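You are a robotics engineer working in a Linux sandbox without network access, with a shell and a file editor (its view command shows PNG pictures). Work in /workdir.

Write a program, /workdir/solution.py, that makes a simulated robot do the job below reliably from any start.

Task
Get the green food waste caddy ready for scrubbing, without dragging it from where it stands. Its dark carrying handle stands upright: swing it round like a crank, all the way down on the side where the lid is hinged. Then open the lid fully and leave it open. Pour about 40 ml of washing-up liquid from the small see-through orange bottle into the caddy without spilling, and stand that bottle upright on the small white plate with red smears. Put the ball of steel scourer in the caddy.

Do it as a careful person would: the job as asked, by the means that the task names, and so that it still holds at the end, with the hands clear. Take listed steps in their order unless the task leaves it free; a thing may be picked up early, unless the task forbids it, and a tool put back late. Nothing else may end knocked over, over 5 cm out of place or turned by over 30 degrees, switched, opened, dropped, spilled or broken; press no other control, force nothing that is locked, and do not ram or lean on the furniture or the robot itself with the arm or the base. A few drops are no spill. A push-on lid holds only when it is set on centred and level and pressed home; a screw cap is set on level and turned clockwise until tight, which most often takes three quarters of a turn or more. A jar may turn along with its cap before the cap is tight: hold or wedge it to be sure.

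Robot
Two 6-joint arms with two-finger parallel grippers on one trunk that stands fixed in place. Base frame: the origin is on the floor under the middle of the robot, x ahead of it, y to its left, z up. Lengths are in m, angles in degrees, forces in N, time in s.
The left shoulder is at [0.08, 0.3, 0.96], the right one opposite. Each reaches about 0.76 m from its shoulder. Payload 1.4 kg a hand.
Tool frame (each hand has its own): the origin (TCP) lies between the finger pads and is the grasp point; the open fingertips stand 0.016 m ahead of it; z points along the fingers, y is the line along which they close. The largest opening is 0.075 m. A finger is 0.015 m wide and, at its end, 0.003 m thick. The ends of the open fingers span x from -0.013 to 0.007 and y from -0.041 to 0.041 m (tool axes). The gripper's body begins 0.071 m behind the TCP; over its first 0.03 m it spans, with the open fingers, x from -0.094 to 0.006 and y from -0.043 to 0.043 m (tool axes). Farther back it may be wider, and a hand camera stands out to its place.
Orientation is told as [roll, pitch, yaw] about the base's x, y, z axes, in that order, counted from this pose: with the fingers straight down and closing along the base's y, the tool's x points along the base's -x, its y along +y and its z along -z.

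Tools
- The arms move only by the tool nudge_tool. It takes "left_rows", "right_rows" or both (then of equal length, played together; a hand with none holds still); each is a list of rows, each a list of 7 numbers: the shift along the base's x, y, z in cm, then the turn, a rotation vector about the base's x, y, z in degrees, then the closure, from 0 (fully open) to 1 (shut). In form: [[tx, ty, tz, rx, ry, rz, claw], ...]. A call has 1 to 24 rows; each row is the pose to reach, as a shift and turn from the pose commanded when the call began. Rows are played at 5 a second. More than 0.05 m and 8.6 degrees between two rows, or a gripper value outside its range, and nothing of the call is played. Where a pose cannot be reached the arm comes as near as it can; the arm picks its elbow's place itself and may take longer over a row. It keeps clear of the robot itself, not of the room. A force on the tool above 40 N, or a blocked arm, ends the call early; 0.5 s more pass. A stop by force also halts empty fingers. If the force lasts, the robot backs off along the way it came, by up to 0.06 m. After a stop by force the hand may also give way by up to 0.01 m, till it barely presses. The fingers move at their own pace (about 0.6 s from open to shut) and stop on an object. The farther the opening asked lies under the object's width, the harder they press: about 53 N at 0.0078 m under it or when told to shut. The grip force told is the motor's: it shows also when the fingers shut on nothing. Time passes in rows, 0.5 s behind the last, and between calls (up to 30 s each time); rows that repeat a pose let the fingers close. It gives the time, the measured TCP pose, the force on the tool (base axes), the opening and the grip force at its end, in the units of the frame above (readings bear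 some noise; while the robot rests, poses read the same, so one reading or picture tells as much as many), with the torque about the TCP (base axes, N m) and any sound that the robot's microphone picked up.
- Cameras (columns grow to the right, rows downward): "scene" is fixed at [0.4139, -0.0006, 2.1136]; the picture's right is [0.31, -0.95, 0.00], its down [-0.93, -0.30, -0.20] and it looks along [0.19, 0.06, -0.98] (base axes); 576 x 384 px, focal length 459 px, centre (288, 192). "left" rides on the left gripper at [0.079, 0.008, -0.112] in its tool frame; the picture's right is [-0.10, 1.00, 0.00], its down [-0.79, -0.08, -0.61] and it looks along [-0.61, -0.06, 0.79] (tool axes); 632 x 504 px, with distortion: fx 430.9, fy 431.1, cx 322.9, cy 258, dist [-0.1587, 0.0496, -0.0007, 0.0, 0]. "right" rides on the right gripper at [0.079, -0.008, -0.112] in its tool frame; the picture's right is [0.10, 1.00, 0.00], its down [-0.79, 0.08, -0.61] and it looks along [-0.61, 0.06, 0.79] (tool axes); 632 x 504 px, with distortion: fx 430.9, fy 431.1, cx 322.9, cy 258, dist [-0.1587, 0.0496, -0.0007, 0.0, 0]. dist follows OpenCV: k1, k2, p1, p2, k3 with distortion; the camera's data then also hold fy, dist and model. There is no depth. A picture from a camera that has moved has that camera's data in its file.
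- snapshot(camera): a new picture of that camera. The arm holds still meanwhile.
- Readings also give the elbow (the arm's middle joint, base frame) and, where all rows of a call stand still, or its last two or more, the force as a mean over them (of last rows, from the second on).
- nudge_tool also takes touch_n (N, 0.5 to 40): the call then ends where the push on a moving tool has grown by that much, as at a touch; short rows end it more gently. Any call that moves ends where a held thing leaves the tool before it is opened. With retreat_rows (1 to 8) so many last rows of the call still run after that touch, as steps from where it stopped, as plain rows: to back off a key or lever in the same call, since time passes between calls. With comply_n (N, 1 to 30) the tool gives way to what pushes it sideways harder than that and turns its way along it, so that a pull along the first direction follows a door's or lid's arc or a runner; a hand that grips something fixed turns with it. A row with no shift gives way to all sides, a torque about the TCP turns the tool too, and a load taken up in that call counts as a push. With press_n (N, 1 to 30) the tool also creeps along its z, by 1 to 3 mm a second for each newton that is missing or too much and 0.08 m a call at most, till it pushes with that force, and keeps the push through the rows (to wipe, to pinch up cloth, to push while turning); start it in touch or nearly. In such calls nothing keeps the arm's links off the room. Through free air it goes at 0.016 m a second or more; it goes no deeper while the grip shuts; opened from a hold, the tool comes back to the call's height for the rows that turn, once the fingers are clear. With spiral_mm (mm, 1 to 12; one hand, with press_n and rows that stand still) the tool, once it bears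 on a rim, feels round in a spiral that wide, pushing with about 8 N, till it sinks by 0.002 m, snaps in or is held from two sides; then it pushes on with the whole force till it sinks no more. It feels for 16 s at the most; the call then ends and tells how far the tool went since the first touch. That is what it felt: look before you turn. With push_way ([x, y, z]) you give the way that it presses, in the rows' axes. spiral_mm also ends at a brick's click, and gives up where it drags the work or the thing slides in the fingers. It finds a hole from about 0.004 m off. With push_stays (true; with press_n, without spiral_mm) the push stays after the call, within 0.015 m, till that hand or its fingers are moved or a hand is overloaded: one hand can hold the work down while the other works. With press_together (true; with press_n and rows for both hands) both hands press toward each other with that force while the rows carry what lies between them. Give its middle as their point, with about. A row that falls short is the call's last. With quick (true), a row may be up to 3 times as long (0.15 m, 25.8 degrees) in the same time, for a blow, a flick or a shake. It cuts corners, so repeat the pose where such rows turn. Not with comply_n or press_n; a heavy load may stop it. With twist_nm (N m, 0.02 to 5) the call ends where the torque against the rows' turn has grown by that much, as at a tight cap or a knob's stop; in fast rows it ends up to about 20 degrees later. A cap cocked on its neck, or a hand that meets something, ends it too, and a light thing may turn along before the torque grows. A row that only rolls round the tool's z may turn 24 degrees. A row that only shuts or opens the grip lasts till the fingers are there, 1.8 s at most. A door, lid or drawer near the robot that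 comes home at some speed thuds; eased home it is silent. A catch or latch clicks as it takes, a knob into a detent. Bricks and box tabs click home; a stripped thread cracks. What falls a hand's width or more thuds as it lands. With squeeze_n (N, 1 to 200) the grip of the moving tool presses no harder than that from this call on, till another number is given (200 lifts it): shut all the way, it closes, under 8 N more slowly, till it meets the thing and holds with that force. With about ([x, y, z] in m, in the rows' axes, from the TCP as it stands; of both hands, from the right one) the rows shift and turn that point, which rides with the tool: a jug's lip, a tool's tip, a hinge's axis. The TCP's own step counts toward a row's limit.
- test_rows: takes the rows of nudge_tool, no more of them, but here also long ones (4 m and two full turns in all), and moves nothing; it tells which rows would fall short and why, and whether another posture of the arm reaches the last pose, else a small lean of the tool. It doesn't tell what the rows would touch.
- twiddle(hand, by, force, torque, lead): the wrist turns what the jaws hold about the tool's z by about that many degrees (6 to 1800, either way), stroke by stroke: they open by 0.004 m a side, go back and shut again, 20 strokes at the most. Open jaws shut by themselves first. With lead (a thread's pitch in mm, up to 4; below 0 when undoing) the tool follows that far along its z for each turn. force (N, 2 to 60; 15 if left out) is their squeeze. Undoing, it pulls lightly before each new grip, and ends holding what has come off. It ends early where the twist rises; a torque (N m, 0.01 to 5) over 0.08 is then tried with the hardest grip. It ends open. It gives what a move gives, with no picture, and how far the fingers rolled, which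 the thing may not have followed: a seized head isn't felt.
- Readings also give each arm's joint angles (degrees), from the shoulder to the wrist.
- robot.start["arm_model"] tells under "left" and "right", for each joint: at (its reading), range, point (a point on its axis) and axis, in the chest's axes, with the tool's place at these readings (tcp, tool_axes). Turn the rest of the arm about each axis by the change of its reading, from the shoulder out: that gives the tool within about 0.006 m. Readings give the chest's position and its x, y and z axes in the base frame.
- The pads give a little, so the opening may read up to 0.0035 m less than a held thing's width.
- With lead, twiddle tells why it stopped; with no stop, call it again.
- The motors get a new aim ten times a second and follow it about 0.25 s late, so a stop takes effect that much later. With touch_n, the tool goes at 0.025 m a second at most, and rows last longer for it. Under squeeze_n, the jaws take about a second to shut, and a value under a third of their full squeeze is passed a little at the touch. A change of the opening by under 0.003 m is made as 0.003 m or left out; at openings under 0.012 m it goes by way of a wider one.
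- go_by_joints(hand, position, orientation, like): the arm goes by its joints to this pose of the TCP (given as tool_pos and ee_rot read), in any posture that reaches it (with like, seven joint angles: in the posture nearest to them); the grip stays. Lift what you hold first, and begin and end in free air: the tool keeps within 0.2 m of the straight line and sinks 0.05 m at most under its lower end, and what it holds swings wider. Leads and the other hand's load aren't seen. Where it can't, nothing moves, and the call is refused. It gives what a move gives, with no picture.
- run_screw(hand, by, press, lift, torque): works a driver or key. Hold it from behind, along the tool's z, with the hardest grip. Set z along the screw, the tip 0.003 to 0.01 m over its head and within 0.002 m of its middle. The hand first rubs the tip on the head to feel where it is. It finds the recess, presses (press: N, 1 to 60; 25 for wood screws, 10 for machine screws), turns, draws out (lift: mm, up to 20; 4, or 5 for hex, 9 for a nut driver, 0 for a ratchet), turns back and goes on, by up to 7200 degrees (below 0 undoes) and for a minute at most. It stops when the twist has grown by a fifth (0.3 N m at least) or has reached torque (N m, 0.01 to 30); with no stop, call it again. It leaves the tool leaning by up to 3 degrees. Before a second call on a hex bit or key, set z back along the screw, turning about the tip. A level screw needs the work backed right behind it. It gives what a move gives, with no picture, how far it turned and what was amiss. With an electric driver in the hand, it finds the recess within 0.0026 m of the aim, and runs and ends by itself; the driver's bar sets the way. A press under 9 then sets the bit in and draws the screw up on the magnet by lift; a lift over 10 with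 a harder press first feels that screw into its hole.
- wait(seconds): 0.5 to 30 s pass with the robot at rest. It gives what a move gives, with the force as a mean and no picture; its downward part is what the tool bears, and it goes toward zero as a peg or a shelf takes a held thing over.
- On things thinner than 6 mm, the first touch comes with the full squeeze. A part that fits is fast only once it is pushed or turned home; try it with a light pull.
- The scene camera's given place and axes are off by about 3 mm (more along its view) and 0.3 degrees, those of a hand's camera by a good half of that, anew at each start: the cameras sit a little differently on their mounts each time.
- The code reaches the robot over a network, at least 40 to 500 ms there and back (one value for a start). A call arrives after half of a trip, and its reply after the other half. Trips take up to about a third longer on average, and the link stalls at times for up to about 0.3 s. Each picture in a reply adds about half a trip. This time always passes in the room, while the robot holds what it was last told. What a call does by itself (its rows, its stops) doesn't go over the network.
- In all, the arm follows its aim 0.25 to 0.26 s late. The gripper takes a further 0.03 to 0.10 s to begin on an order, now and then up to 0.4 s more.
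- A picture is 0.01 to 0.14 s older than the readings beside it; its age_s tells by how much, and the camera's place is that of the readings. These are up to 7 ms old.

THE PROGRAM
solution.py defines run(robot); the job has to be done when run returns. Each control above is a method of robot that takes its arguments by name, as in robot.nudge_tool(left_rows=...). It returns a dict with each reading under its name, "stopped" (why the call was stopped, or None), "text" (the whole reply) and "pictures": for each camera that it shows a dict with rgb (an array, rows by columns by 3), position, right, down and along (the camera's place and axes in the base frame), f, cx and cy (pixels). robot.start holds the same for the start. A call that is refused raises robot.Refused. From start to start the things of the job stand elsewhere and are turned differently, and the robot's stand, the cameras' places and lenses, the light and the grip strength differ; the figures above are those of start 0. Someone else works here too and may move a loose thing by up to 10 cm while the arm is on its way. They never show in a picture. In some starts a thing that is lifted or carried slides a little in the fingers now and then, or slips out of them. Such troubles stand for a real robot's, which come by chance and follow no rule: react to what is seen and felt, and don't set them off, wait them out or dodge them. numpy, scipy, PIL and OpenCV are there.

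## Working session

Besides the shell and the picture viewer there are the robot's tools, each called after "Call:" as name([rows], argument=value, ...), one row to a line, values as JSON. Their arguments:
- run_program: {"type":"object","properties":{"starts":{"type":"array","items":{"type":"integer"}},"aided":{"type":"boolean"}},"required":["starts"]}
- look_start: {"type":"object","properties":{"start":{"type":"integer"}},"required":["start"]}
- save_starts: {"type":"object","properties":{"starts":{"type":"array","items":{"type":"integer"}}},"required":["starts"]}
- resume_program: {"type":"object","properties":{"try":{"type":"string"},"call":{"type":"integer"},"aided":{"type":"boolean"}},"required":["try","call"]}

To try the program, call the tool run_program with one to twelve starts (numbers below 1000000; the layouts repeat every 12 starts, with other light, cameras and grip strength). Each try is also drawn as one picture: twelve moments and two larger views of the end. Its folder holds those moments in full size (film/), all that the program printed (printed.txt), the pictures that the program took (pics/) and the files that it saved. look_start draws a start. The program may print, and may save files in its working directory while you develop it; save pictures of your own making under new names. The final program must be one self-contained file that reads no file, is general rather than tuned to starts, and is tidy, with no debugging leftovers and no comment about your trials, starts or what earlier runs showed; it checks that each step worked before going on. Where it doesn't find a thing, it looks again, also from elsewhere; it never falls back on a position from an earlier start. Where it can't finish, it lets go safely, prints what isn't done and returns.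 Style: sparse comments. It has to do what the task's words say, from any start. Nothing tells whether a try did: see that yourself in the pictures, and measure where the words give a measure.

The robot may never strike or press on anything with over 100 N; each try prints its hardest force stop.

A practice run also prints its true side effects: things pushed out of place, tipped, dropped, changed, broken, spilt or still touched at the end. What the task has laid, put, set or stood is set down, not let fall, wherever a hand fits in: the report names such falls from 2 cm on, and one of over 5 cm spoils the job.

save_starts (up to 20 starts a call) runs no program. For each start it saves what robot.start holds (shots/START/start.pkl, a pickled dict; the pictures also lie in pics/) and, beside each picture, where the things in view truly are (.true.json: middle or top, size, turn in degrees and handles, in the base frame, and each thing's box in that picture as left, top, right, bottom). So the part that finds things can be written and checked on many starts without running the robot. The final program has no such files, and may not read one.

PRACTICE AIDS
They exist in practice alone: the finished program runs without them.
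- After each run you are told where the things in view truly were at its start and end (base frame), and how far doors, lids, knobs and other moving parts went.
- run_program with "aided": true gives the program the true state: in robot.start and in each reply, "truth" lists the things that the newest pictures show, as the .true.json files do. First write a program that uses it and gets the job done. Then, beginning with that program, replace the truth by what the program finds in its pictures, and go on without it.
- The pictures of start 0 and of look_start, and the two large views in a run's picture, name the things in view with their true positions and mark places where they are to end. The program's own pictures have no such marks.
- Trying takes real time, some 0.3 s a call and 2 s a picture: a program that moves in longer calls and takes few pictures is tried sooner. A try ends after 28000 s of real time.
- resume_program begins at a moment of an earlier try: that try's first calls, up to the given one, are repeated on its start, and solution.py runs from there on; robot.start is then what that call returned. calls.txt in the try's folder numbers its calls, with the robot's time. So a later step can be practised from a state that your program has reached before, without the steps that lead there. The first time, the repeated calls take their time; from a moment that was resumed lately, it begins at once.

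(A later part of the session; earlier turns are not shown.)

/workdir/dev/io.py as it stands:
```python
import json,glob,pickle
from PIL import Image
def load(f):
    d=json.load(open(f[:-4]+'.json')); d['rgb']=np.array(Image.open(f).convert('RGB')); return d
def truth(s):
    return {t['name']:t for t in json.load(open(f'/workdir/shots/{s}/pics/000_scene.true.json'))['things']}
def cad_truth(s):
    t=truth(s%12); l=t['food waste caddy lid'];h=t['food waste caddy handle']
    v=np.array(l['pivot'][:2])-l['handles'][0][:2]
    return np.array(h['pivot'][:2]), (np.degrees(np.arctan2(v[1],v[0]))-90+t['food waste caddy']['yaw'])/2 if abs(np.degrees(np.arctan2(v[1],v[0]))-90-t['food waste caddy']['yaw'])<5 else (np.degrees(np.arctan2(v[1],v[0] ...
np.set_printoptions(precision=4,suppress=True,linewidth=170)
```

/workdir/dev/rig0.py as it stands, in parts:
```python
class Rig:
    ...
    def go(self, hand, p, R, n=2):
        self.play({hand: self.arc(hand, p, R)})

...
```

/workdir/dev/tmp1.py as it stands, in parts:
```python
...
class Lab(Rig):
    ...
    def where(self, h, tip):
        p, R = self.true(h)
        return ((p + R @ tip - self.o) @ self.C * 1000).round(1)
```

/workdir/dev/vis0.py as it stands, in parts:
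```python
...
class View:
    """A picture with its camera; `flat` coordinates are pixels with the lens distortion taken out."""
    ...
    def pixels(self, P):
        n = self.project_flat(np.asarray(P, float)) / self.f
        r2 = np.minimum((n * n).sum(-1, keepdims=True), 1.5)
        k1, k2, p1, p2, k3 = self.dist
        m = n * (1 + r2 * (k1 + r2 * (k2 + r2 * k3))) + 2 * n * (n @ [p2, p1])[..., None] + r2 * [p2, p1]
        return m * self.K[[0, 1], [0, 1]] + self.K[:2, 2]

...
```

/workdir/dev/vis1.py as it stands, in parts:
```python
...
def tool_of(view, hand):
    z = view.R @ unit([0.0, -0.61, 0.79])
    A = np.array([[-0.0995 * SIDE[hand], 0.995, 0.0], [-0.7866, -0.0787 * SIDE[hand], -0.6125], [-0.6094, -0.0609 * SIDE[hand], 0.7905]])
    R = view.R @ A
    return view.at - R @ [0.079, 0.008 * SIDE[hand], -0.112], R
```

View /workdir/m.png

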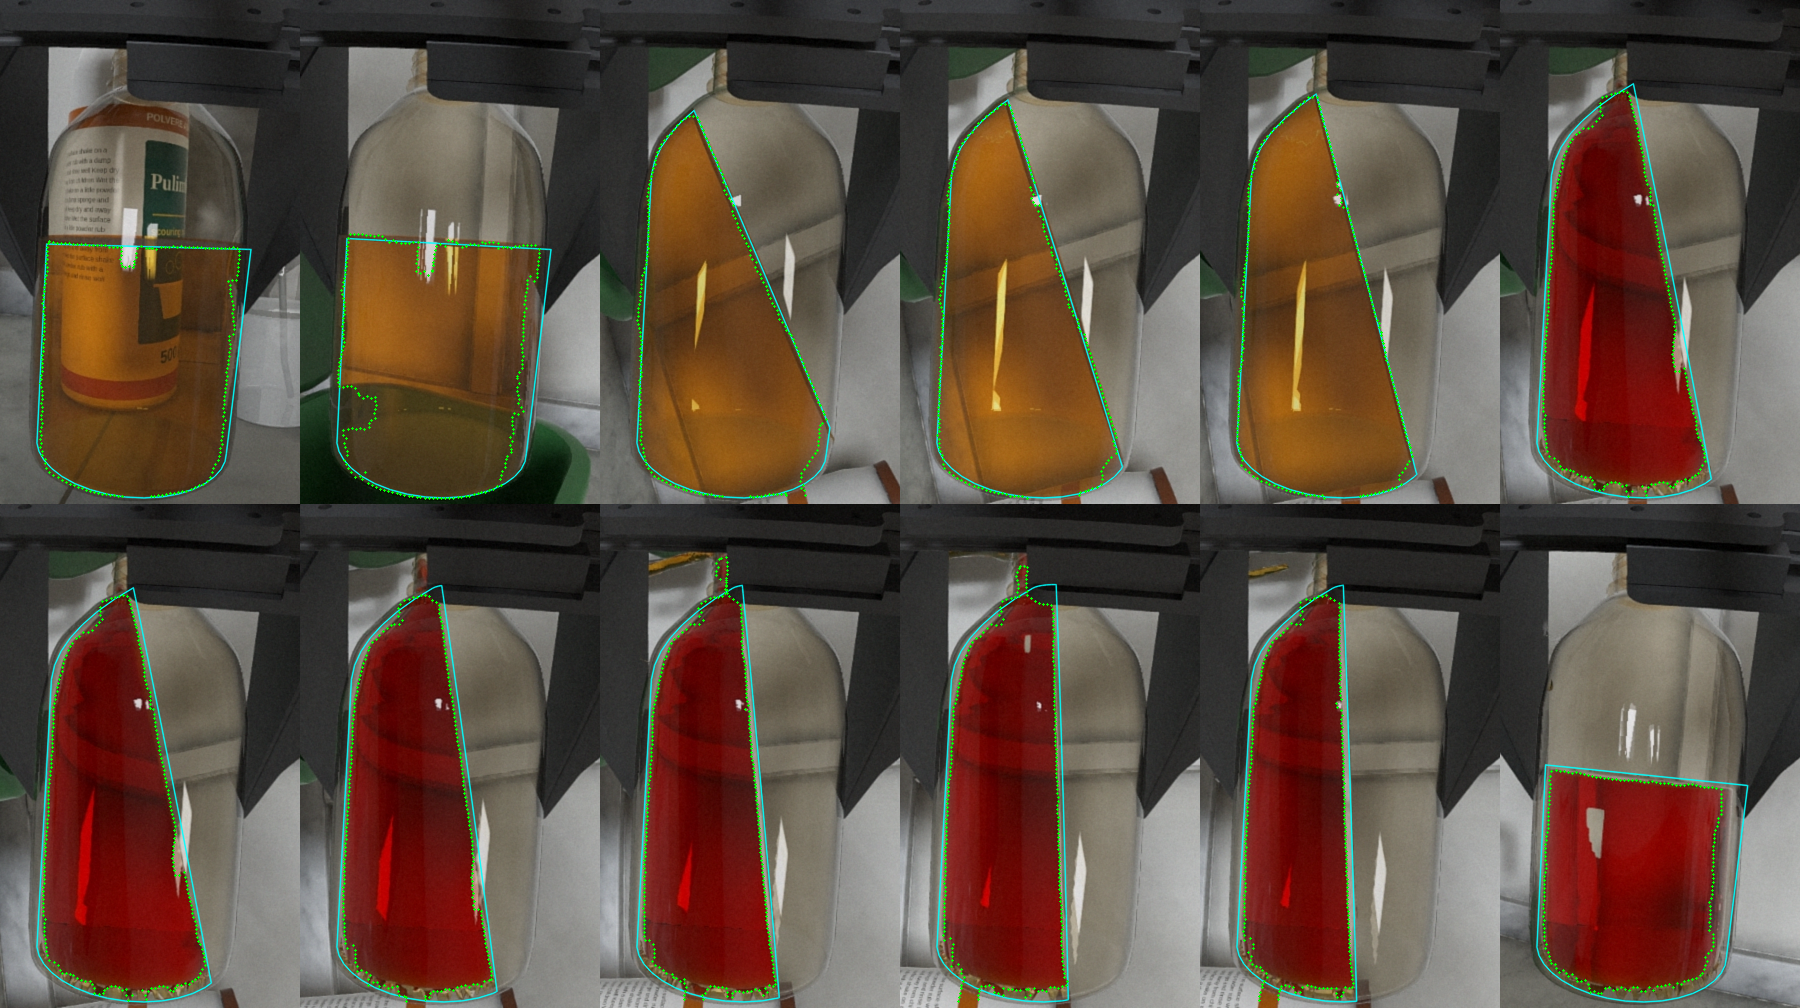

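```bash
mkdir -p /workdir/src; cd /workdir
cat > src/a_kin.py <<'E'
"""Handle down, lid open, 40 ml of washing-up liquid into the caddy, bottle on the plate, scourer in the caddy."""
import cv2
import numpy as np
from scipy.spatial.transform import Rotation as Rot

SIDE = {"left": 1.0, "right": -1.0}
OTHER = {"left": "right", "right": "left"}
UP = np.array([0.0, 0.0, 1.0])
TOP = 0.9
OPEN = 0.075


class Failed(Exception):
    pass


# ---------------------------------------------------------------- kinematics

Q_LO = np.array([-148.0, -88, 16, -88, 8, -118])
Q_HI = np.array([173.0, 118, 175, 88, 172, 118])
UPPER, FORE, FORE_BEND = 0.264, np.hypot(0.245, 0.06), np.arctan2(0.06, 0.245)
LEVEL = np.array([[0.0, 0, 1], [0, 1, 0], [-1, 0, 0]])


def unit(v):
    v = np.asarray(v, float)
    return v / (np.linalg.norm(v, axis=-1, keepdims=True) + 1e-12)


def vec(*parts):
    return np.stack(np.broadcast_arrays(*parts), -1).astype(float)


def apply(R, v):
    return (R @ np.asarray(v, float)[..., None])[..., 0]


def flip(R):
    return np.swapaxes(R, -1, -2)


def spin(w):
    w = np.array(w, float)
    return Rot.from_rotvec(w.reshape(-1, 3), degrees=True).as_matrix().reshape(w.shape + (3,))


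def rotvec(R):
    return Rot.from_matrix(R).as_rotvec(degrees=True)


def heading(yaw):
    return vec(np.cos(np.radians(yaw)), np.sin(np.radians(yaw)), 0)


def angle(a, b):
    return np.degrees(np.arccos(np.clip((unit(a) * unit(b)).sum(-1), -1, 1)))


def aim(angles):
    """Tool axes from (yaw, dip, roll) of the fingers; at roll 0 the camera hangs below them."""
    a = np.array(angles, float)
    return (Rot.from_euler("ZYX", a.reshape(-1, 3), degrees=True).as_matrix() @ LEVEL).reshape(a.shape + (3,))


def angles_of(R):
    return Rot.from_matrix(R @ LEVEL.T).as_euler("ZYX", degrees=True)


def reach(hand, p, R):
    """Degrees left to the nearest joint limit (below 0: out of reach), and the places of elbow, wrist and hand joint."""
    s, base, z = -SIDE[hand], np.array([0.06, 0.3 * SIDE[hand], 0.96]), R[..., 2]
    joint = p - 0.1663 * z - 0.044 * R[..., 0]
    w = joint - base
    a1 = np.arctan2(w[..., 1], w[..., 0])
    c, n = np.cos(a1), np.sin(a1)
    a5 = np.arcsin(np.clip(n * z[..., 0] - c * z[..., 1], -1, 1))
    phi = np.arctan2(-z[..., 2], c * z[..., 0] + n * z[..., 1])
    u = np.hypot(w[..., 0], w[..., 1]) - 0.02 - 0.074 * np.cos(phi)
    v = w[..., 2] + 0.074 * np.sin(phi)
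    bend = np.arccos(np.clip((u * u + v * v - UPPER ** 2 - FORE ** 2) / (2 * UPPER * FORE), -1, 1))
    a2 = np.arctan2(u, v) - np.arctan2(FORE * np.sin(bend), UPPER + FORE * np.cos(bend))
    a3 = bend + FORE_BEND
    a4 = (phi - a2 - a3 + 1.5 * np.pi) % (2 * np.pi) - np.pi
    k = vec(c * np.sin(phi), n * np.sin(phi), np.cos(phi))
    a6 = np.arctan2((k * R[..., 1]).sum(-1), -(k * R[..., 0]).sum(-1))
    q = np.degrees(vec(s * a1, a2, a3, a4, np.pi / 2 + s * a5, s * a6))
    room = np.minimum(np.minimum(q - Q_LO, Q_HI - q).min(-1), (UPPER + FORE - 0.001 - np.hypot(u, v)) / 0.0015)
    out = 0.02 + UPPER * np.sin(a2)
    elbow = base + vec(c * out, n * out, UPPER * np.cos(a2))
    return room, elbow, base + vec(c * (u + 0.02), n * (u + 0.02), v), joint
E
cat > src/c_world.py <<'E'


# ---------------------------------------------------------------- clearance and search

HINGE = np.array([0.0, 0.071, 0.159])
PIVOT = np.array([0.0, 0.0, 0.13])
HANDLE_DOWN, LID_OPEN = 94.0, 108.0
LENS = np.array([0.079, 0.008, -0.112])
FIN = np.array([[x, t, z] for z, back, thick in ((0.016, -0.005, 0.002), (0.006, -0.014, 0.004), (-0.005, -0.023, 0.006),
                                                 (-0.017, -0.033, 0.009), (-0.031, -0.045, 0.015), (-0.044, -0.068, 0.022),
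                                                 (-0.057, -0.092, 0.029))
                for x, t in ((0.0065, 0.0), (0.0065, thick), (back, 0.0), (back / 2, thick))] + [[-0.092, 0.029, -0.06]])
PALM = np.array([[x, y, -0.079, 0.021] for x in (-0.074, -0.044, -0.014) for y in (-0.036, 0, 0.036)]
                + [[-0.044, 0, -0.12, 0.036], [0.012, 0, -0.125, 0.012], [0.048, 0, -0.123, 0.012]])
BOTTLE_BALLS = np.array([[0, 0, z, 0.034] for z in (0.034, 0.062, 0.09)] + [[0, 0, 0.128, 0.015]]
                        + [[*(0.03 * heading(a)[:2]), 0.004, 0.004] for a in range(0, 360, 45)])


def hand_balls(hand, gap):
    """Balls (x, y, z, radius) in the tool frame that stand for the hand."""
    fin = np.c_[FIN + [0, gap / 2, 0], np.zeros(len(FIN))]
    return np.vstack([fin, fin * [1, -1, 1, 1], PALM, [0.084, 0.009 * SIDE[hand], -0.119, 0.019]])


def arm_balls(hand, p, R, balls):
    room, elbow, wrist, joint = reach(hand, p, R)
    links = [joint, (joint + wrist) / 2] + [wrist + t * (elbow - wrist) for t in (0, 0.2, 0.4, 0.6, 0.8, 1)]
    points = np.concatenate([p[..., None, :] + balls[:, :3] @ flip(R), np.stack(links, -2)], -2)
    return room, points.astype(np.float32), np.r_[balls[:, 3], np.full(len(links), 0.042)].astype(np.float32)


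def slab(a, b):
    return np.minimum(np.maximum(a, b), 0) + np.sqrt(np.maximum(a, 0) ** 2 + np.maximum(b, 0) ** 2)


def rounded(x, y, a, b, r):
    return slab(np.abs(x) - (a - r), np.abs(y) - (b - r)) - r


def swing(deg):
    """The turn of the handle or the lid toward the hinge side, in the caddy's axes."""
    return spin(vec(-np.asarray(deg, float), 0, 0))


class World:
    """What stands on the counter. The caddy's y axis points to its hinge."""

    def __init__(self):
        self.origin, self.axes = None, None
        self.handle, self.lid = 0.0, 0.0
        self.posts = {}
        self.back = 1.0

    def place(self, local):
        return self.origin + np.asarray(local, float) @ self.axes.T

    def distances(self, P, handle=None, lid=None):
        """Signed distances of points from each thing; handle and lid may give an angle for each step of a path."""
        x, y, z = np.moveaxis(P, -1, 0)
        d = {"counter": z - TOP, "room": np.minimum(0.7 - np.abs(y), slab(np.float32(self.back) - x, z - 1.15))}
        for name, (at, radius, height) in self.posts.items():
            d[name] = slab(np.sqrt((x - float(at[0])) ** 2 + (y - float(at[1])) ** 2) - radius, z - (TOP + height))
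        if self.origin is None:
            return d
        x, y, z = np.moveaxis((P - self.origin.astype(np.float32)) @ self.axes.astype(np.float32), -1, 0)

        def turned(about, deg):
            a = np.radians(deg, dtype=np.float32)[..., None]
            v, w = y - float(about[1]), z - float(about[2])
            return v * np.cos(a) - w * np.sin(a), v * np.sin(a) + w * np.cos(a)

        side = rounded(x, y, 0.0762, 0.0635, 0.037)
        wall = side + 0.075 * np.maximum(0.148 - z, 0)
        d["body"] = np.minimum(slab(np.abs(wall + 0.0015) - 0.0015, z - 0.158), slab(np.abs(side - 0.0015) - 0.0045, np.abs(z - 0.153) - 0.005))
        v, w = turned(HINGE, self.lid if lid is None else lid)
        d["lid"] = np.minimum(slab(rounded(x, v + 0.07, 0.0833, 0.0704, 0.04), np.abs(w - 0.006) - 0.006),
                              slab(rounded(x, v + 0.14, 0.034, 0.008, 0.002), np.abs(w - 0.004) - 0.004))
        v, w = turned(PIVOT, self.handle if handle is None else handle)
        d["handle"] = slab(np.maximum(np.abs(rounded(x, w, 0.0916, 0.1013, 0.013)) - 0.0023, -w - 0.008), np.abs(v) - 0.0068)
        return d


def search(cost, lo, hi, start=None, size=300, rounds=8):
    """Random search that narrows in on the least cost within the bounds."""
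    rng = np.random.default_rng(search.calls)
    search.calls += 1
    lo, hi = np.array(lo, float), np.array(hi, float)
    x = rng.uniform(lo, hi, (4 * size, len(lo)))
    if start is not None:
        x[0] = start
    best, scores = x[:0], np.zeros(0)
    for k in range(rounds + 1):
        best, scores = np.vstack([best, x]), np.r_[scores, cost(x)]
        keep = np.argsort(scores)[:max(4, 24 - 3 * k)]
        best, scores = best[keep], scores[keep]
        step = rng.normal(size=(size, len(lo))) * (hi - lo) * 0.12 * 0.75 ** k * (rng.random((size, len(lo))) < 0.6)
        x = np.clip(best[rng.integers(len(best), size=size)] + step, lo, hi)
    return best[0], scores[0]


search.calls = 0
E
cat > t.py <<'E'
exec(open('src/a_kin.py').read()+open('dev/vis0.py').read()+open('src/c_world.py').read()+open('dev/io.py').read())
import dev.vis1 as _ if False else None
E
cat > t.py <<'E'
exec(open('src/a_kin.py').read()+open('dev/vis0.py').read()+open('src/c_world.py').read()+open('dev/io.py').read()+open('dev/vis1.py').read())
ims=[]
for f,g,h,gap,sc in (('runs/009_start11/pics/131_left','runs/009_start11/pics/130_right','right',.0666,1.2),('runs/011_start11/pics/156_left','runs/011_start11/pics/155_right','right',.0666,1.2),('shots/2/pics/000_scene','shots/2/pics/000_right','right',.075,3),('shots/1/pics/000_scene','shots/1/pics/000_left','left',.075,3),('shots/5/pics/000_scene','shots/5/pics/000_right','right',.075,3),('shots/11/pics/000_scene','shots/11/pics/000_left','left',.075,3)):
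    v=View(load(f+'.png')); p,R=tool_of(View(load(g+'.png')),h)
    room,P,r=arm_balls(h,p,R,hand_balls(h,gap))
    im=cv2.resize((255*(v.rgb/255)**.6).astype(np.uint8),None,fx=sc,fy=sc,interpolation=cv2.INTER_CUBIC)
    px=v.pixels(P)*sc
    for q,a,b in zip(px,P,r): cv2.circle(im,tuple(q.astype(int)),int(max(1,sc*b*v.f/((a-v.at)@v.R[:,2]))),(255,255,0),1)
    if 'scene' in f:
        c=px[:-8].mean(0).astype(int); im=cv2.getRectSubPix(im,(600,500),tuple(map(float,c)))
    else: im=im[::-1,::-1][:500,150:750]
    ims.append(im)
cv2.imwrite('m.png',np.vstack([np.hstack(ims[:3]),np.hstack(ims[3:])])[...,::-1])
E
python t.py
```

```text
(no output)
```

View /workdir/m.png

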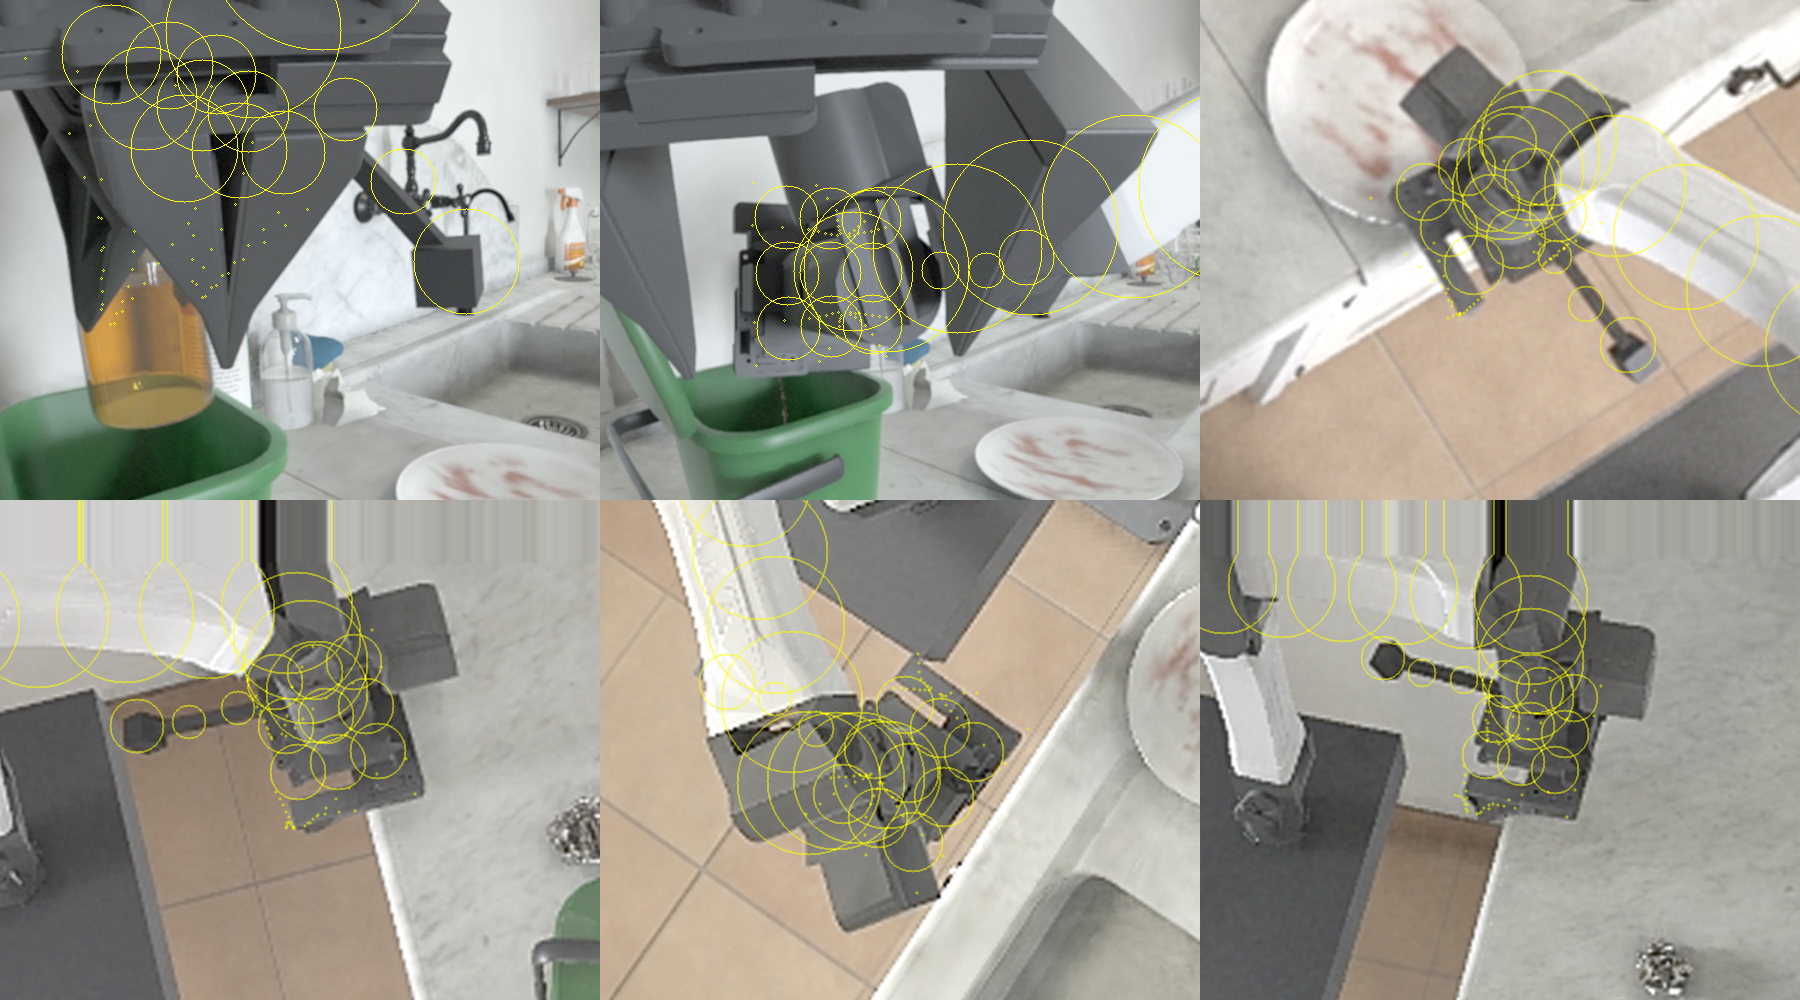

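```bash
cd /workdir; python - <<'E'
s=open('src/a_kin.py').read()
s=s.replace('''and the places of elbow, wrist and hand joint."""''','''and the places of elbow, wrist, hand joint and its motor."""''')
s=s.replace("c * (u + 0.02), n * (u + 0.02), v), joint","c * (u + 0.02), n * (u + 0.02), v), joint, joint + 0.05 * k")
open('src/a_kin.py','w').write(s)
s=open('src/c_world.py').read()
s=s.replace("room, elbow, wrist, joint = reach","room, elbow, wrist, joint, motor = reach").replace("links = [joint, (joint + wrist) / 2]","links = [motor, joint, (joint + wrist) / 2]")
s=s.replace(" + [[-0.092, 0.029, -0.06]])","\n               + [[x, 0.031, -0.07] for x in (0.0065, -0.027, -0.06, -0.094)])")
s=s.replace('''        self.back = 1.0
''','''        self.back = 1.0
        self.arms = {hand: np.zeros((0, 4)) for hand in SIDE}
''')
s=s.replace('''def search(cost''','''    def lack(self, hand, p, R, balls, near=(), want=0.028, **angles):
        """How far each pose falls short of the room it should have: 0 is ample, 1 the least that will do.

        `near` gives, for the things that are worked on, the room that the fingertips need from them.
        """
        room, P, radius = arm_balls(hand, p, R, balls)
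        lack = (10 - room) / 8
        lack = np.where(lack > 1, 1 + np.log(np.maximum(lack, 1)), lack)
        rows = room.min(-1) > min(0, np.quantile(room.min(-1), 0.8)) - 1e-6
        P, behind = P[rows], np.r_[np.maximum(-0.004 - balls[:, 2], 0), np.ones(len(radius) - len(balls))]
        d = self.distances(P, **angles)
        for i, ball in enumerate(self.arms[OTHER[hand]].astype(np.float32)):
            d[i] = np.sqrt(((P - ball[:3]) ** 2).sum(-1)) - ball[3]
        worst = lack[rows]
        for name in d:
            need = np.minimum(near[name] + 0.2 * behind, 0.02) if name in near else np.full(len(radius), want)
            scale = (1 / (0.6 * np.maximum(need, 0) + 0.003)).astype(np.float32)
            worst = np.maximum(worst, (((need + radius).astype(np.float32) - d[name]) * scale).max(-1))
        lack[~rows] += 3
        lack[rows] = worst
        return np.maximum(lack, 0)


def search(cost''').replace("        return d\n\n\n    def lack","        return d\n\n    def lack")
s+='''

class Plan:
    """The best of a family of paths; `way` maps parameters to poses, a further lack and a dislike."""

    def __init__(self, world, hand, way, lo, hi, balls, start=None, **room):
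        def judge(x):
            p, R, more, dislike = way(x)
            lack = np.maximum(world.lack(hand, p, R, balls, **room), more)
            return lack.max(1), 0.3 * lack.mean(1) + dislike

        def cost(x):
            lack, dislike = judge(x)
            return lack + 2 * np.maximum(lack - 0.7, 0) + dislike

        self.hand = hand
        self.x, self.cost = search(cost, lo, hi, start)
        self.lack = judge(self.x[None])[0][0]
        self.p, self.R = (a[0] for a in way(self.x[None])[:2])

    def poses(self, first=0, stop=None):
        return list(zip(self.p, self.R))[first:stop]


def cheapest(plans):
    return min(plans, key=lambda plan: plan.cost)
'''
open('src/c_world.py','w').write(s)
E
cat > src/d_ways.py <<'E'


# ---------------------------------------------------------------- families of paths

AIM_LO, AIM_HI = [-85, -10, -115], [85, 80, 115]
FORK = 0.046
HOOK_STEPS = [(0.2, -4), (0.17, -3), (0.143, -2.8), (0.1428, 7), (0.134, 8), (0.134, 20), (0.134, 32), (0.122, 37),
              (0.122, 52), (0.122, 67), (0.122, 82), (0.122, 99), (0.135, 85), (0.17, 72)]
PINCH_STEPS = [(0.05, 0), (0.015, 0), (0, 0), (0, 12), (0, 25), (0, 40), (0, 55), (0, 70), (0, 85), (0, 101), (0.02, 101), (0.05, 101)]


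def blend(x, t):
    """Tool axes along a path, from two or more sets of angles that lie evenly over t = 0 to 1."""
    keys = x.reshape(len(x), -1, 3)
    n = keys.shape[1]
    weights = np.maximum(0, 1 - np.abs(np.clip(t, 0, 1)[:, None] * (n - 1) - np.arange(n)))
    return aim(weights @ keys), np.abs(np.diff(keys, axis=1)).sum((1, 2)) / 1000


def fork_plan(world, hand, end):
    """Half-open fingers go astride the handle and take it round."""
    turns = np.r_[0, 0, np.linspace(0, end, 7), end, end]
    back = np.r_[0.075, 0.04, np.zeros(7), 0.03, 0.065]
    T = world.axes @ swing(turns)
    stations = [-1, -0.75, -0.62, 0.62, 0.75, 1]

    def way(x):
        def spot(s):
            return vec(np.interp(s, stations, [-0.0916, -0.0916, -0.08, 0.08, 0.0916, 0.0916]), 0,
                       np.interp(s, stations, [0.06, 0.09, 0.1013, 0.1013, 0.09, 0.06]))[:, None]

        R, wander = blend(x[:, 1:], turns / end)
        along = apply(T, spot(x[:, 0] + 0.05) - spot(x[:, 0] - 0.05))
        p = world.place(PIVOT) + apply(T, spot(x[:, 0])) - R[..., 2] * (back - 0.005)[:, None]
        skew = 90 - np.abs(90 - angle(R[..., 1], T[..., 1]))
        slant = np.abs(90 - angle(R[..., 2], along))
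        return p, R, np.maximum((skew - 15) / 22, (slant - 30) / 22), wander

    plan = Plan(world, hand, way, [-1] + 2 * AIM_LO, [1] + 2 * AIM_HI, hand_balls(hand, FORK),
                near={"handle": 0.006, "body": 0.01, "lid": 0.01}, handle=turns)
    plan.end = end
    return plan


def hook_plan(world, hand):
    """The lower fingertip of the open hand goes under the lid's tab, lifts, slips farther in and swings the lid over."""
    radius, lift = np.array(HOOK_STEPS).T
    lid = np.maximum.accumulate(np.maximum(lift, 0))
    spots = HINGE + apply(swing(lift), vec(0, -radius, 0))
    inward = world.axes[:, 1]

    def way(x):
        R, wander = blend(x[:, 1:], (lid - 8) / 91)
        lower = -np.sign(R[:, 0, 2, 1])
        tip = vec(np.where(R[:, 0, :, 0] @ inward > 0, 0.0065, -0.005), lower * OPEN / 2, 0.016)
        p = world.place(spots + vec(x[:, :1], 0, 0)) - apply(R, tip[:, None])
        p[:, [0, -1]] -= 0.02 * R[:, [0, -1], :, 2]
        face = (-lower[:, None] * R[:, 0, :, 1]) @ world.axes
        slope, cant = np.degrees(np.arctan2(face[:, 1], face[:, 2])), np.degrees(np.arcsin(np.abs(face[:, 0])))
        return p, R, np.maximum((np.abs(slope - 20) - 2) / 7, (cant - 6) / 14)[:, None], wander + 3 * np.abs(x[:, 0])

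    plan = cheapest(Plan(world, hand, way, [-0.024, -85, -10, lo] + 2 * [-85, -10, min(lo, -30)], [0.024, 85, 40, hi] + 2 * [85, 80, max(hi, 30)],
                         hand_balls(hand, OPEN), near={"lid": -0.003, "body": 0.0, "handle": 0.012}, lid=lid)
                    for lo, hi in ((-115, -55), (55, 115)))
    plan.tip = (world.place(spots[2] + [plan.x[0], 0, 0]) - plan.p[2]) @ plan.R[2]
    plan.lid = lid
    return plan


def pinch_plan(world, hand, side):
    """Shut fingers bear on one short side of the lid and go round with it; the other hand does so on the other side."""
    away, lid = np.array(PINCH_STEPS).T
    spots = world.place(HINGE + apply(swing(lid), vec(side * (0.0833 + away), -0.092, 0.005)))
    inward = -side * world.axes[:, 0]

    def way(x):
        R, wander = blend(x, lid / lid[-1])
        toward = inward @ R
        p = spots - apply(R, [0.0007, 0, 0.016]) - np.multiply.outer(np.abs(toward) @ [0.0057, 0.002, 0], inward)
        p[:, [0, -1]] -= 0.015 * R[:, [0, -1], :, 2]
        lean = -np.degrees(np.arcsin(toward[:, 0, 0]))
        upright = np.maximum((np.abs(lean - 8) - 4) / 10, (angle(R[:, 0, :, 0], -UP) - 20) / 20)
        return p, R, np.maximum((angle(R[..., 2], inward) - 40) / 32, upright[:, None]), 3 * wander

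    plan = Plan(world, hand, way, 2 * [-85, -10, -40], 2 * [85, 60, 40], hand_balls(hand, 0),
                near={"lid": -0.002, "body": -0.001, "handle": 0.008}, lid=lid)
    plan.inward, plan.lid = inward, lid
    return plan


class Hold:
    """Where the bottle's foot and axes are in the tool frame."""

    def __init__(self, foot, axes):
        self.foot, self.axes = foot, axes

    def tool(self, foot, axes):
        R = axes @ flip(self.axes)
        return foot - apply(R, self.foot), R

    def balls(self, hand):
        return np.vstack([hand_balls(hand, 0.067), np.c_[self.foot + BOTTLE_BALLS[:, :3] @ self.axes.T, BOTTLE_BALLS[:, 3]]])


def grip_plan(world, hand, at):
    """The open hand comes level from the robot's side, takes the bottle low on its body and lifts it."""
    def way(x):
        yaw, dip, height, depth, rise = x.T[..., None]
        back, up = np.array([0.1, 0.055, 0.025, 0, 0]), np.array([1, 0.3, 0.05, 0, 0]) * rise + [0, 0, 0, 0, 0.04]
        p = at + vec(0, 0, height + up) - heading(yaw) * (back + depth)[..., None]
        R = aim(vec(yaw + 0 * back, dip, 0))
        return p, R, 0, (np.abs(dip - 36) / 100 + np.abs(height - 0.06) * 15 + np.abs(depth) * 20)[:, 0]

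    return Plan(world, hand, way, [-70, 5, 0.052, -0.004, 0], [70, 45, 0.094, 0.008, 0.06], hand_balls(hand, OPEN),
                near={"bottle": -0.002, "plate": -0.012, "counter": -0.01})


def pour_poses(world, hold, x, tilts, last):
    """The bottle tilts with its lip over the caddy's middle; the lip comes lower as the tilt nears `last`."""
    yaw, twist, dx, dy, height, slope = x.T[..., None]
    axes = spin(vec(0, 0, yaw - twist)) @ spin(vec(0, tilts, 0)) @ spin(vec(0, 0, twist))
    lip = world.place(vec(dx, dy, 0.158 + height + slope * np.maximum(last - tilts, 0))) - 0.006 * heading(yaw - twist)
    return hold.tool(lip - 0.139 * axes[..., 2], axes)


def pour_plan(world, hand, hold, first, last):
    def way(x):
        p, R = pour_poses(world, hold, x, np.linspace(first, last + 6, 6), last)
        return p, R, 0, 5 * x[:, 4] + 12 * np.hypot(x[:, 2], x[:, 3]) + np.abs(np.abs(x[:, 1]) - 90) / 200

    return cheapest(Plan(world, hand, way, [-110, lo, -0.025, -0.015, 0.03, 0], [110, hi, 0.025, 0.015, 0.13, 0.003], hold.balls(hand), want=0.024)
                    for lo, hi in ((-170, -10), (10, 170)))


def stand_plan(world, hand, hold, at):
    """The upright bottle comes down on a spot, and the open hand backs off it."""
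    def way(x):
        yaw, rise = x.T[..., None]
        back, up = np.array([0, 0, 0.025, 0.055, 0.1]), np.array([0, 0, 0.05, 0.3, 1]) * rise + [0.05, 0, 0, 0, 0]
        p, R = hold.tool(at + vec(0, 0, up) - heading(yaw) * back[:, None], spin(vec(0, 0, yaw + 0 * back)))
        return p, R, 0, np.abs(x[:, 0]) / 400 + x[:, 1]

    return Plan(world, hand, way, [-80, 0], [80, 0.08], hand_balls(hand, OPEN), near={"plate": -0.012, "counter": -0.01})


def pick_plan(world, hand, at):
    """The open hand comes down on the scourer along its fingers."""
    def way(x):
        R = aim(vec(x[:, :1] + np.zeros(4), x[:, 1:2], 0))
        p = at + 0.008 * UP - (R[..., 2] + x[:, 2, None, None] * -UP) * np.array([0.075, 0.035, 0, 0])[:, None] + vec(0, 0, [0, 0, 0, 0.03])
        return p, R, 0, np.abs(x[:, 1] - 60) / 100 + np.abs(x[:, 2]) / 5

    return Plan(world, hand, way, [-85, 35, -0.5], [85, 80, 0.5], hand_balls(hand, OPEN), near={"counter": -0.004, "scourer": -0.004}, want=0.024)


def scourer_balls(hand, gap):
    return np.vstack([hand_balls(hand, gap), [0.002, 0, 0.008, 0.031]])


def drop_plan(world, hand):
    """The scourer is taken as deep into the caddy as the hand can go."""
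    def way(x):
        R = aim(x[:, None, :3] + np.zeros((3, 1)))
        p = world.place(x[:, None, 3:6]) + np.array([1, 0.5, 0])[:, None] * (0.045 * UP - x[:, 6, None, None] * R[..., 2])
        return p - 0.008 * R[..., 2], R, 0, 10 * (x[:, 5] - 0.12) + 10 * np.hypot(x[:, 3], x[:, 4]) + np.abs(x[:, 2]) / 300

    return Plan(world, hand, way, [-85, 0, -100, -0.025, -0.015, 0.12, 0], [85, 80, 100, 0.025, 0.015, 0.23, 0.06],
                scourer_balls(hand, OPEN), near={"body": 0.016}, want=0.024)


def view_plan(world, hand, target, distance):
    """A pose whose camera has the target in free sight, under the fingertips."""
    def way(x):
        R = aim(vec(x[:, :1], x[:, 1:2], 0))
        ray = aim(vec(x[:, :1], x[:, 1:2] - 37.7 + 16, 0))[..., 2]
        return target - x[:, 2, None, None] * ray - apply(R, LENS), R, 0, (np.abs(x[:, 0] + 40 * SIDE[hand]) + np.abs(x[:, 1] - 58)) / 100 + 3 * x[:, 2]

    return Plan(world, hand, way, [-85, 30, distance], [85, 75, distance + 0.15], hand_balls(hand, OPEN), want=0.05)


def route(world, hand, start, goal, balls, hold=None):
    """Poses from start to goal, round whatever is in the way; a held bottle tilts no more than at either end."""
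    ends = np.array([np.r_[p, angles_of(R)] for p, R in (start, goal)])
    t = np.linspace(0, 1, 25)
    bumps = np.maximum(0, 1 - np.abs(3 * t[:, None] - [1, 2]))

    def poses(x):
        s = ends[0] + t[:, None] * (ends[1] - ends[0]) + bumps @ x.reshape(-1, 2, 6)
        return s[..., :3], aim(s[..., 3:])

    def judge(x):
        p, R = poses(x)
        lack = world.lack(hand, p, R, balls, want=0.036)
        for k, at_end in zip((0, -1), tight):
            lack = lack - at_end * np.maximum(0, 1 - np.linalg.norm(p - p[:, k, None], axis=-1) / 0.08) / 2
        if hold:
            tilt = angle(R @ hold.axes[:, 2], UP)
            lack = np.maximum(lack, (tilt - max(25, tilt[0, 0], tilt[0, -1])) / 6)
        steps = np.linalg.norm(np.diff(p, axis=1), axis=-1)
        detour = np.abs(x.reshape(-1, 2, 6)[..., 3:]).sum((1, 2))
        lack = np.maximum(lack, 0)
        return lack[:, 1:-1].max(1), 0.3 * lack.mean(1) + steps.sum(1) + detour / 1000

    def cost(x):
        lack, length = judge(x)
        return lack + 2 * np.maximum(lack - 0.7, 0) + length

    x = np.zeros(12)
    tight = world.lack(hand, *poses(x[None]), balls, want=0.036)[0, [0, -1]]
    for scale in (0.4, 1, 1):
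        if judge(x[None])[0][0] < (0.3 if scale < 1 else 0.7):
            break
        span = scale * np.array(2 * [0.2, 0.2, 0.2, 50, 35, 50])
        x = search(cost, -span, span, x, size=120)[0]
    if judge(x[None])[0][0] > 1:
        raise Failed("no free way for the %s hand" % hand)
    return list(zip(*(a[0, 1:] for a in poses(x[None]))))
E
cat > dev/feas.py <<'E'
import sys,time
exec(''.join(open(f'/workdir/src/{f}.py').read() for f in ('a_kin','c_world','d_ways')))
np.set_printoptions(precision=3,suppress=True,linewidth=200)
L=[(.691,.137,-39,.638,-.152,.454,-.181,.516,.335),(.527,.021,163,.65,-.192,.467,-.234,.511,.192),(.678,.025,119,.657,-.205,.459,-.243,.524,.172),(.544,.055,105,.659,-.207,.456,-.239,.569,.271),(.597,0,-118,.643,-.289,.448,-.252,.501,.257),(.516,.024,177,.588,-.332,.43,-.3,.395,.235),(.634,-.008,-54,.814,-.249,.597,-.284,.584,.192),(.629,.09,72,.603,-.241,.418,-.187,.544,.264),(.56,.049,29,.737,-.237,.539,-.237,.486,.272),(.507,-.014,155,.661,-.263,.489,-.278,.539,.193),(.505,.094,163,.599,-.195,.43,-.2,.48,.323),(.512,.016,-6,.587,-.231,.419,-.277,.492,.201)]
def mk(l):
    w=World(); w.origin=np.array([l[0],l[1],TOP]); w.axes=spin([0,0,l[2]])
    b,pl,s=(np.array([l[i],l[i+1],TOP]) for i in (3,5,7))
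    w.posts={'bottle':(b,.034,.14),'plate':(pl,.1,.02),'scourer':(s,.03,.025),'canister':(b+[.12,.06,0],.036,.23)}
    w.back=max(l[0]+.15,l[3]+.1)
    for h in SIDE: w.arms[h]=np.array([[.19,.3*SIDE[h],1.17,.09],[.16,.3*SIDE[h],1.28,.09]])
    return w,b,pl,s
if __name__=='__main__':
  what=sys.argv[1]
  for i,l in enumerate(L):
    w,b,pl,s=mk(l); t=time.time(); print('--',i,l[:3])
    def show(n,p): print('  ',n,p.hand,'lack %.2f cost %.2f'%(p.lack,p.cost),p.x,'%.1fs'%(time.time()-t))
    if 'f' in what:
        for h in SIDE: show('fork',fork_plan(w,h,96))
        show('fork55',cheapest(fork_plan(w,h,55) for h in SIDE))
    w.handle=94.
    if 'h' in what:
        show('hook',cheapest(hook_plan(w,h) for h in SIDE))
        for h in SIDE: show('pinch',pinch_plan(w,h,SIDE[h]*np.sign(w.axes[1,0])))
    w.lid=108.
    if 'b' in what:
        g=grip_plan(w,'right',b); show('grip',g); del w.posts['bottle']
        R=g.R[3]; hold=Hold((b-g.p[3])@R,R.T@spin([0,0,g.x[0]]))
        show('pour',pour_plan(w,'right',hold,55,85)); show('stand',stand_plan(w,'right',hold,pl+[0,0,.008]))
    if 's' in what:
        show('pick',pick_plan(w,'left',s+[0,0,.012])); del w.posts['scourer']; show('drop',drop_plan(w,'left'))
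E
OMP_NUM_THREADS=1 python dev/feas.py fh > /tmp/a.txt 2>&1 & OMP_NUM_THREADS=1 python dev/feas.py bs > /tmp/b.txt 2>&1; wait; cat /tmp/a.txt /tmp/b.txt
```

```text
-- 0 (0.691, 0.137, -39)
   fork left lack 0.00 cost 0.08 [ -0.771 -30.587   4.004 -10.961 -30.032   4.135 -85.349] 0.4s
   fork right lack 2.42 cost 6.64 [ -1.     31.458 -10.    -31.39   62.774  -6.101 -93.31 ] 0.6s
   fork55 left lack 0.00 cost 0.04 [ -0.773 -38.003  15.838 -11.504 -37.591  13.6   -45.054] 1.1s
Traceback (most recent call last):
  File "/workdir/dev/feas.py", line 22, in <module>
    show('hook',cheapest(hook_plan(w,h) for h in SIDE))
                ~~~~~~~~^^^^^^^^^^^^^^^^^^^^^^^^^^^^^^
  File "<string>", line 241, in cheapest
  File "/workdir/dev/feas.py", line 22, in <genexpr>
    show('hook',cheapest(hook_plan(w,h) for h in SIDE))
                         ~~~~~~~~~^^^^^
  File "<string>", line 303, in hook_plan
  File "<string>", line 241, in cheapest
  File "<string>", line 303, in <genexpr>
  File "<string>", line 232, in __init__
  File "<string>", line 207, in search
  File "<string>", line 228, in cost
  File "<string>", line 223, in judge
  File "<string>", line 298, in way
ValueError: operands could not be broadcast together with shapes (1200,2,3) (2,1200,3) (1200,2,3) 
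-- 0 (0.691, 0.137, -39)
   grip right lack 0.00 cost 0.58 [69.212 15.864  0.08   0.004  0.009] 0.2s
   pour right lack 1.65 cost 4.88 [ 40.314 109.329  -0.025  -0.015   0.08    0.   ] 0.4s
   stand right lack 0.00 cost 0.00 [0.015 0.   ] 0.6s
   pick left lack 0.00 cost 0.00 [46.559 59.997  0.   ] 0.8s
   drop left lack 0.00 cost 0.50 [-12.606  23.771  -4.513   0.001   0.      0.168   0.039] 0.9s
-- 1 (0.527, 0.021, 163)
   grip right lack 0.00 cost 0.51 [56.086 19.33   0.072  0.008  0.055] 0.2s
   pour right lack 0.00 cost 0.45 [-25.84   82.746  -0.      0.      0.083   0.001] 0.6s
   stand right lack 0.00 cost 0.00 [-0.002  0.   ] 0.7s
   pick left lack 0.00 cost 0.00 [-76.265  60.026  -0.   ] 0.9s
   drop left lack 0.00 cost 0.40 [-35.118  40.996   9.389   0.      0.001   0.156   0.   ] 1.0s
-- 2 (0.678, 0.025, 119)
   grip right lack 0.00 cost 0.55 [47.364 17.274  0.077  0.006  0.059] 0.2s
   pour right lack 2.25 cost 6.45 [-23.196 101.389   0.005   0.006   0.058   0.001] 0.5s
   stand right lack 0.00 cost 0.00 [0.005 0.   ] 0.7s
   pick left lack 0.00 cost 0.00 [-66.775  60.027  -0.   ] 0.8s
   drop left lack 0.00 cost 0.84 [-61.752   2.178   0.438   0.016  -0.013   0.183   0.019] 0.9s
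-- 3 (0.544, 0.055, 105)
   grip right lack 0.00 cost 0.57 [54.541 16.506  0.079  0.005  0.011] 0.2s
   pour right lack 0.00 cost 0.53 [ 88.758 -92.921  -0.003  -0.002   0.095   0.002] 0.5s
   stand right lack 0.00 cost 0.00 [0.002 0.   ] 0.7s
   pick left lack 0.00 cost 0.00 [-0.311 59.995  0.   ] 0.9s
   drop left lack 0.00 cost 0.65 [-78.764  16.251  -1.86   -0.004  -0.007   0.177   0.047] 1.0s
-- 4 (0.597, 0, -118)
   grip right lack 0.00 cost 0.51 [38.314 19.298  0.072  0.008  0.003] 0.2s
   pour right lack 0.00 cost 0.44 [ 2.483 83.97  -0.    -0.     0.081  0.002] 0.6s
   stand right lack 0.00 cost 0.00 [-0.011  0.   ] 0.8s
   pick left lack 0.00 cost 0.00 [-44.238  59.997  -0.   ] 1.0s
   drop left lack 0.00 cost 0.42 [-29.961  30.366  -1.644  -0.001  -0.002   0.159   0.028] 1.1s
-- 5 (0.516, 0.024, 177)
   grip right lack 0.00 cost 0.51 [42.68  19.336  0.072  0.008  0.024] 0.2s
   pour right lack 0.00 cost 0.44 [-12.949  78.479  -0.      0.      0.076   0.002] 0.6s
   stand right lack 0.00 cost 0.00 [0.001 0.   ] 0.8s
   pick left lack 0.00 cost 0.00 [-63.325  59.997  -0.   ] 1.0s
   drop left lack 0.00 cost 0.40 [-32.694  43.17    7.209  -0.      0.003   0.155   0.033] 1.1s
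-- 6 (0.634, -0.008, -54)
   grip right lack 1.78 cost 5.17 [ 7.577 11.086  0.093  0.008  0.04 ] 0.1s
   pour right lack 0.00 cost 0.44 [ 58.046 -85.7     0.     -0.      0.084   0.002] 0.5s
   stand right lack 0.00 cost 0.00 [-0.009  0.   ] 0.7s
   pick left lack 0.00 cost 0.00 [-30.079  59.989   0.   ] 0.8s
   drop left lack 0.00 cost 0.50 [-24.722  23.529  -3.129  -0.      0.001   0.168   0.038] 0.9s
-- 7 (0.629, 0.09, 72)
   grip right lack 0.01 cost 0.51 [36.694 19.376  0.072  0.008  0.001] 0.2s
   pour right lack 0.01 cost 0.76 [ 45.711 -94.437  -0.018  -0.001   0.101   0.001] 0.6s
   stand right lack 0.00 cost 0.00 [0.018 0.   ] 0.7s
   pick left lack 0.00 cost 0.05 [-59.966  55.513  -0.001] 0.9s
   drop left lack 0.72 cost 2.20 [-64.996   5.899 -45.456   0.025  -0.006   0.205   0.026] 1.0s
-- 8 (0.56, 0.049, 29)
   grip right lack 0.00 cost 0.56 [36.462 17.272  0.077  0.005  0.026] 0.2s
   pour right lack 0.00 cost 0.44 [ 67.712 -87.673  -0.      0.      0.086   0.002] 0.6s
   stand right lack 0.00 cost 0.00 [0.001 0.   ] 0.8s
   pick left lack 0.00 cost 0.00 [-47.116  59.999  -0.   ] 0.9s
   drop left lack 0.00 cost 0.75 [28.708  9.774  0.639  0.001 -0.014  0.181  0.019] 1.0s
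-- 9 (0.507, -0.014, 155)
   grip right lack 0.00 cost 0.56 [57.169 17.067  0.078  0.005  0.051] 0.2s
   pour right lack 0.00 cost 0.44 [-29.003  83.749   0.      0.      0.081   0.003] 0.6s
   stand right lack 0.00 cost 0.00 [0.001 0.   ] 0.8s
   pick left lack 0.00 cost 0.00 [-6.586 60.    -0.   ] 0.9s
   drop left lack 0.00 cost 0.42 [-50.219  39.722   7.361  -0.      0.003   0.156   0.008] 1.0s
-- 10 (0.505, 0.094, 163)
   grip right lack 0.00 cost 0.51 [60.078 19.261  0.072  0.008  0.035] 0.2s
   pour right lack 0.00 cost 0.45 [-10.533  85.05   -0.     -0.      0.085   0.002] 0.6s
   stand right lack 0.00 cost 0.00 [0.006 0.   ] 0.7s
   pick left lack 0.00 cost 0.00 [-5.128 59.99   0.   ] 0.9s
   drop left lack 0.00 cost 0.39 [-48.454  45.63    5.356  -0.002   0.006   0.151   0.06 ] 1.0s
-- 11 (0.512, 0.016, -6)
   grip right lack 0.00 cost 0.52 [62.503 18.897  0.073  0.008  0.041] 0.2s
   pour right lack 0.00 cost 0.44 [ 30.43  -84.795  -0.      0.      0.083   0.002] 0.6s
   stand right lack 0.00 cost 0.00 [0.009 0.   ] 0.8s
   pick left lack 0.00 cost 0.03 [-80.934  57.161  -0.004] 1.0s
   drop left lack 0.00 cost 0.46 [ 6.504 31.275 -2.801  0.     0.003  0.162  0.053] 1.1s
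```

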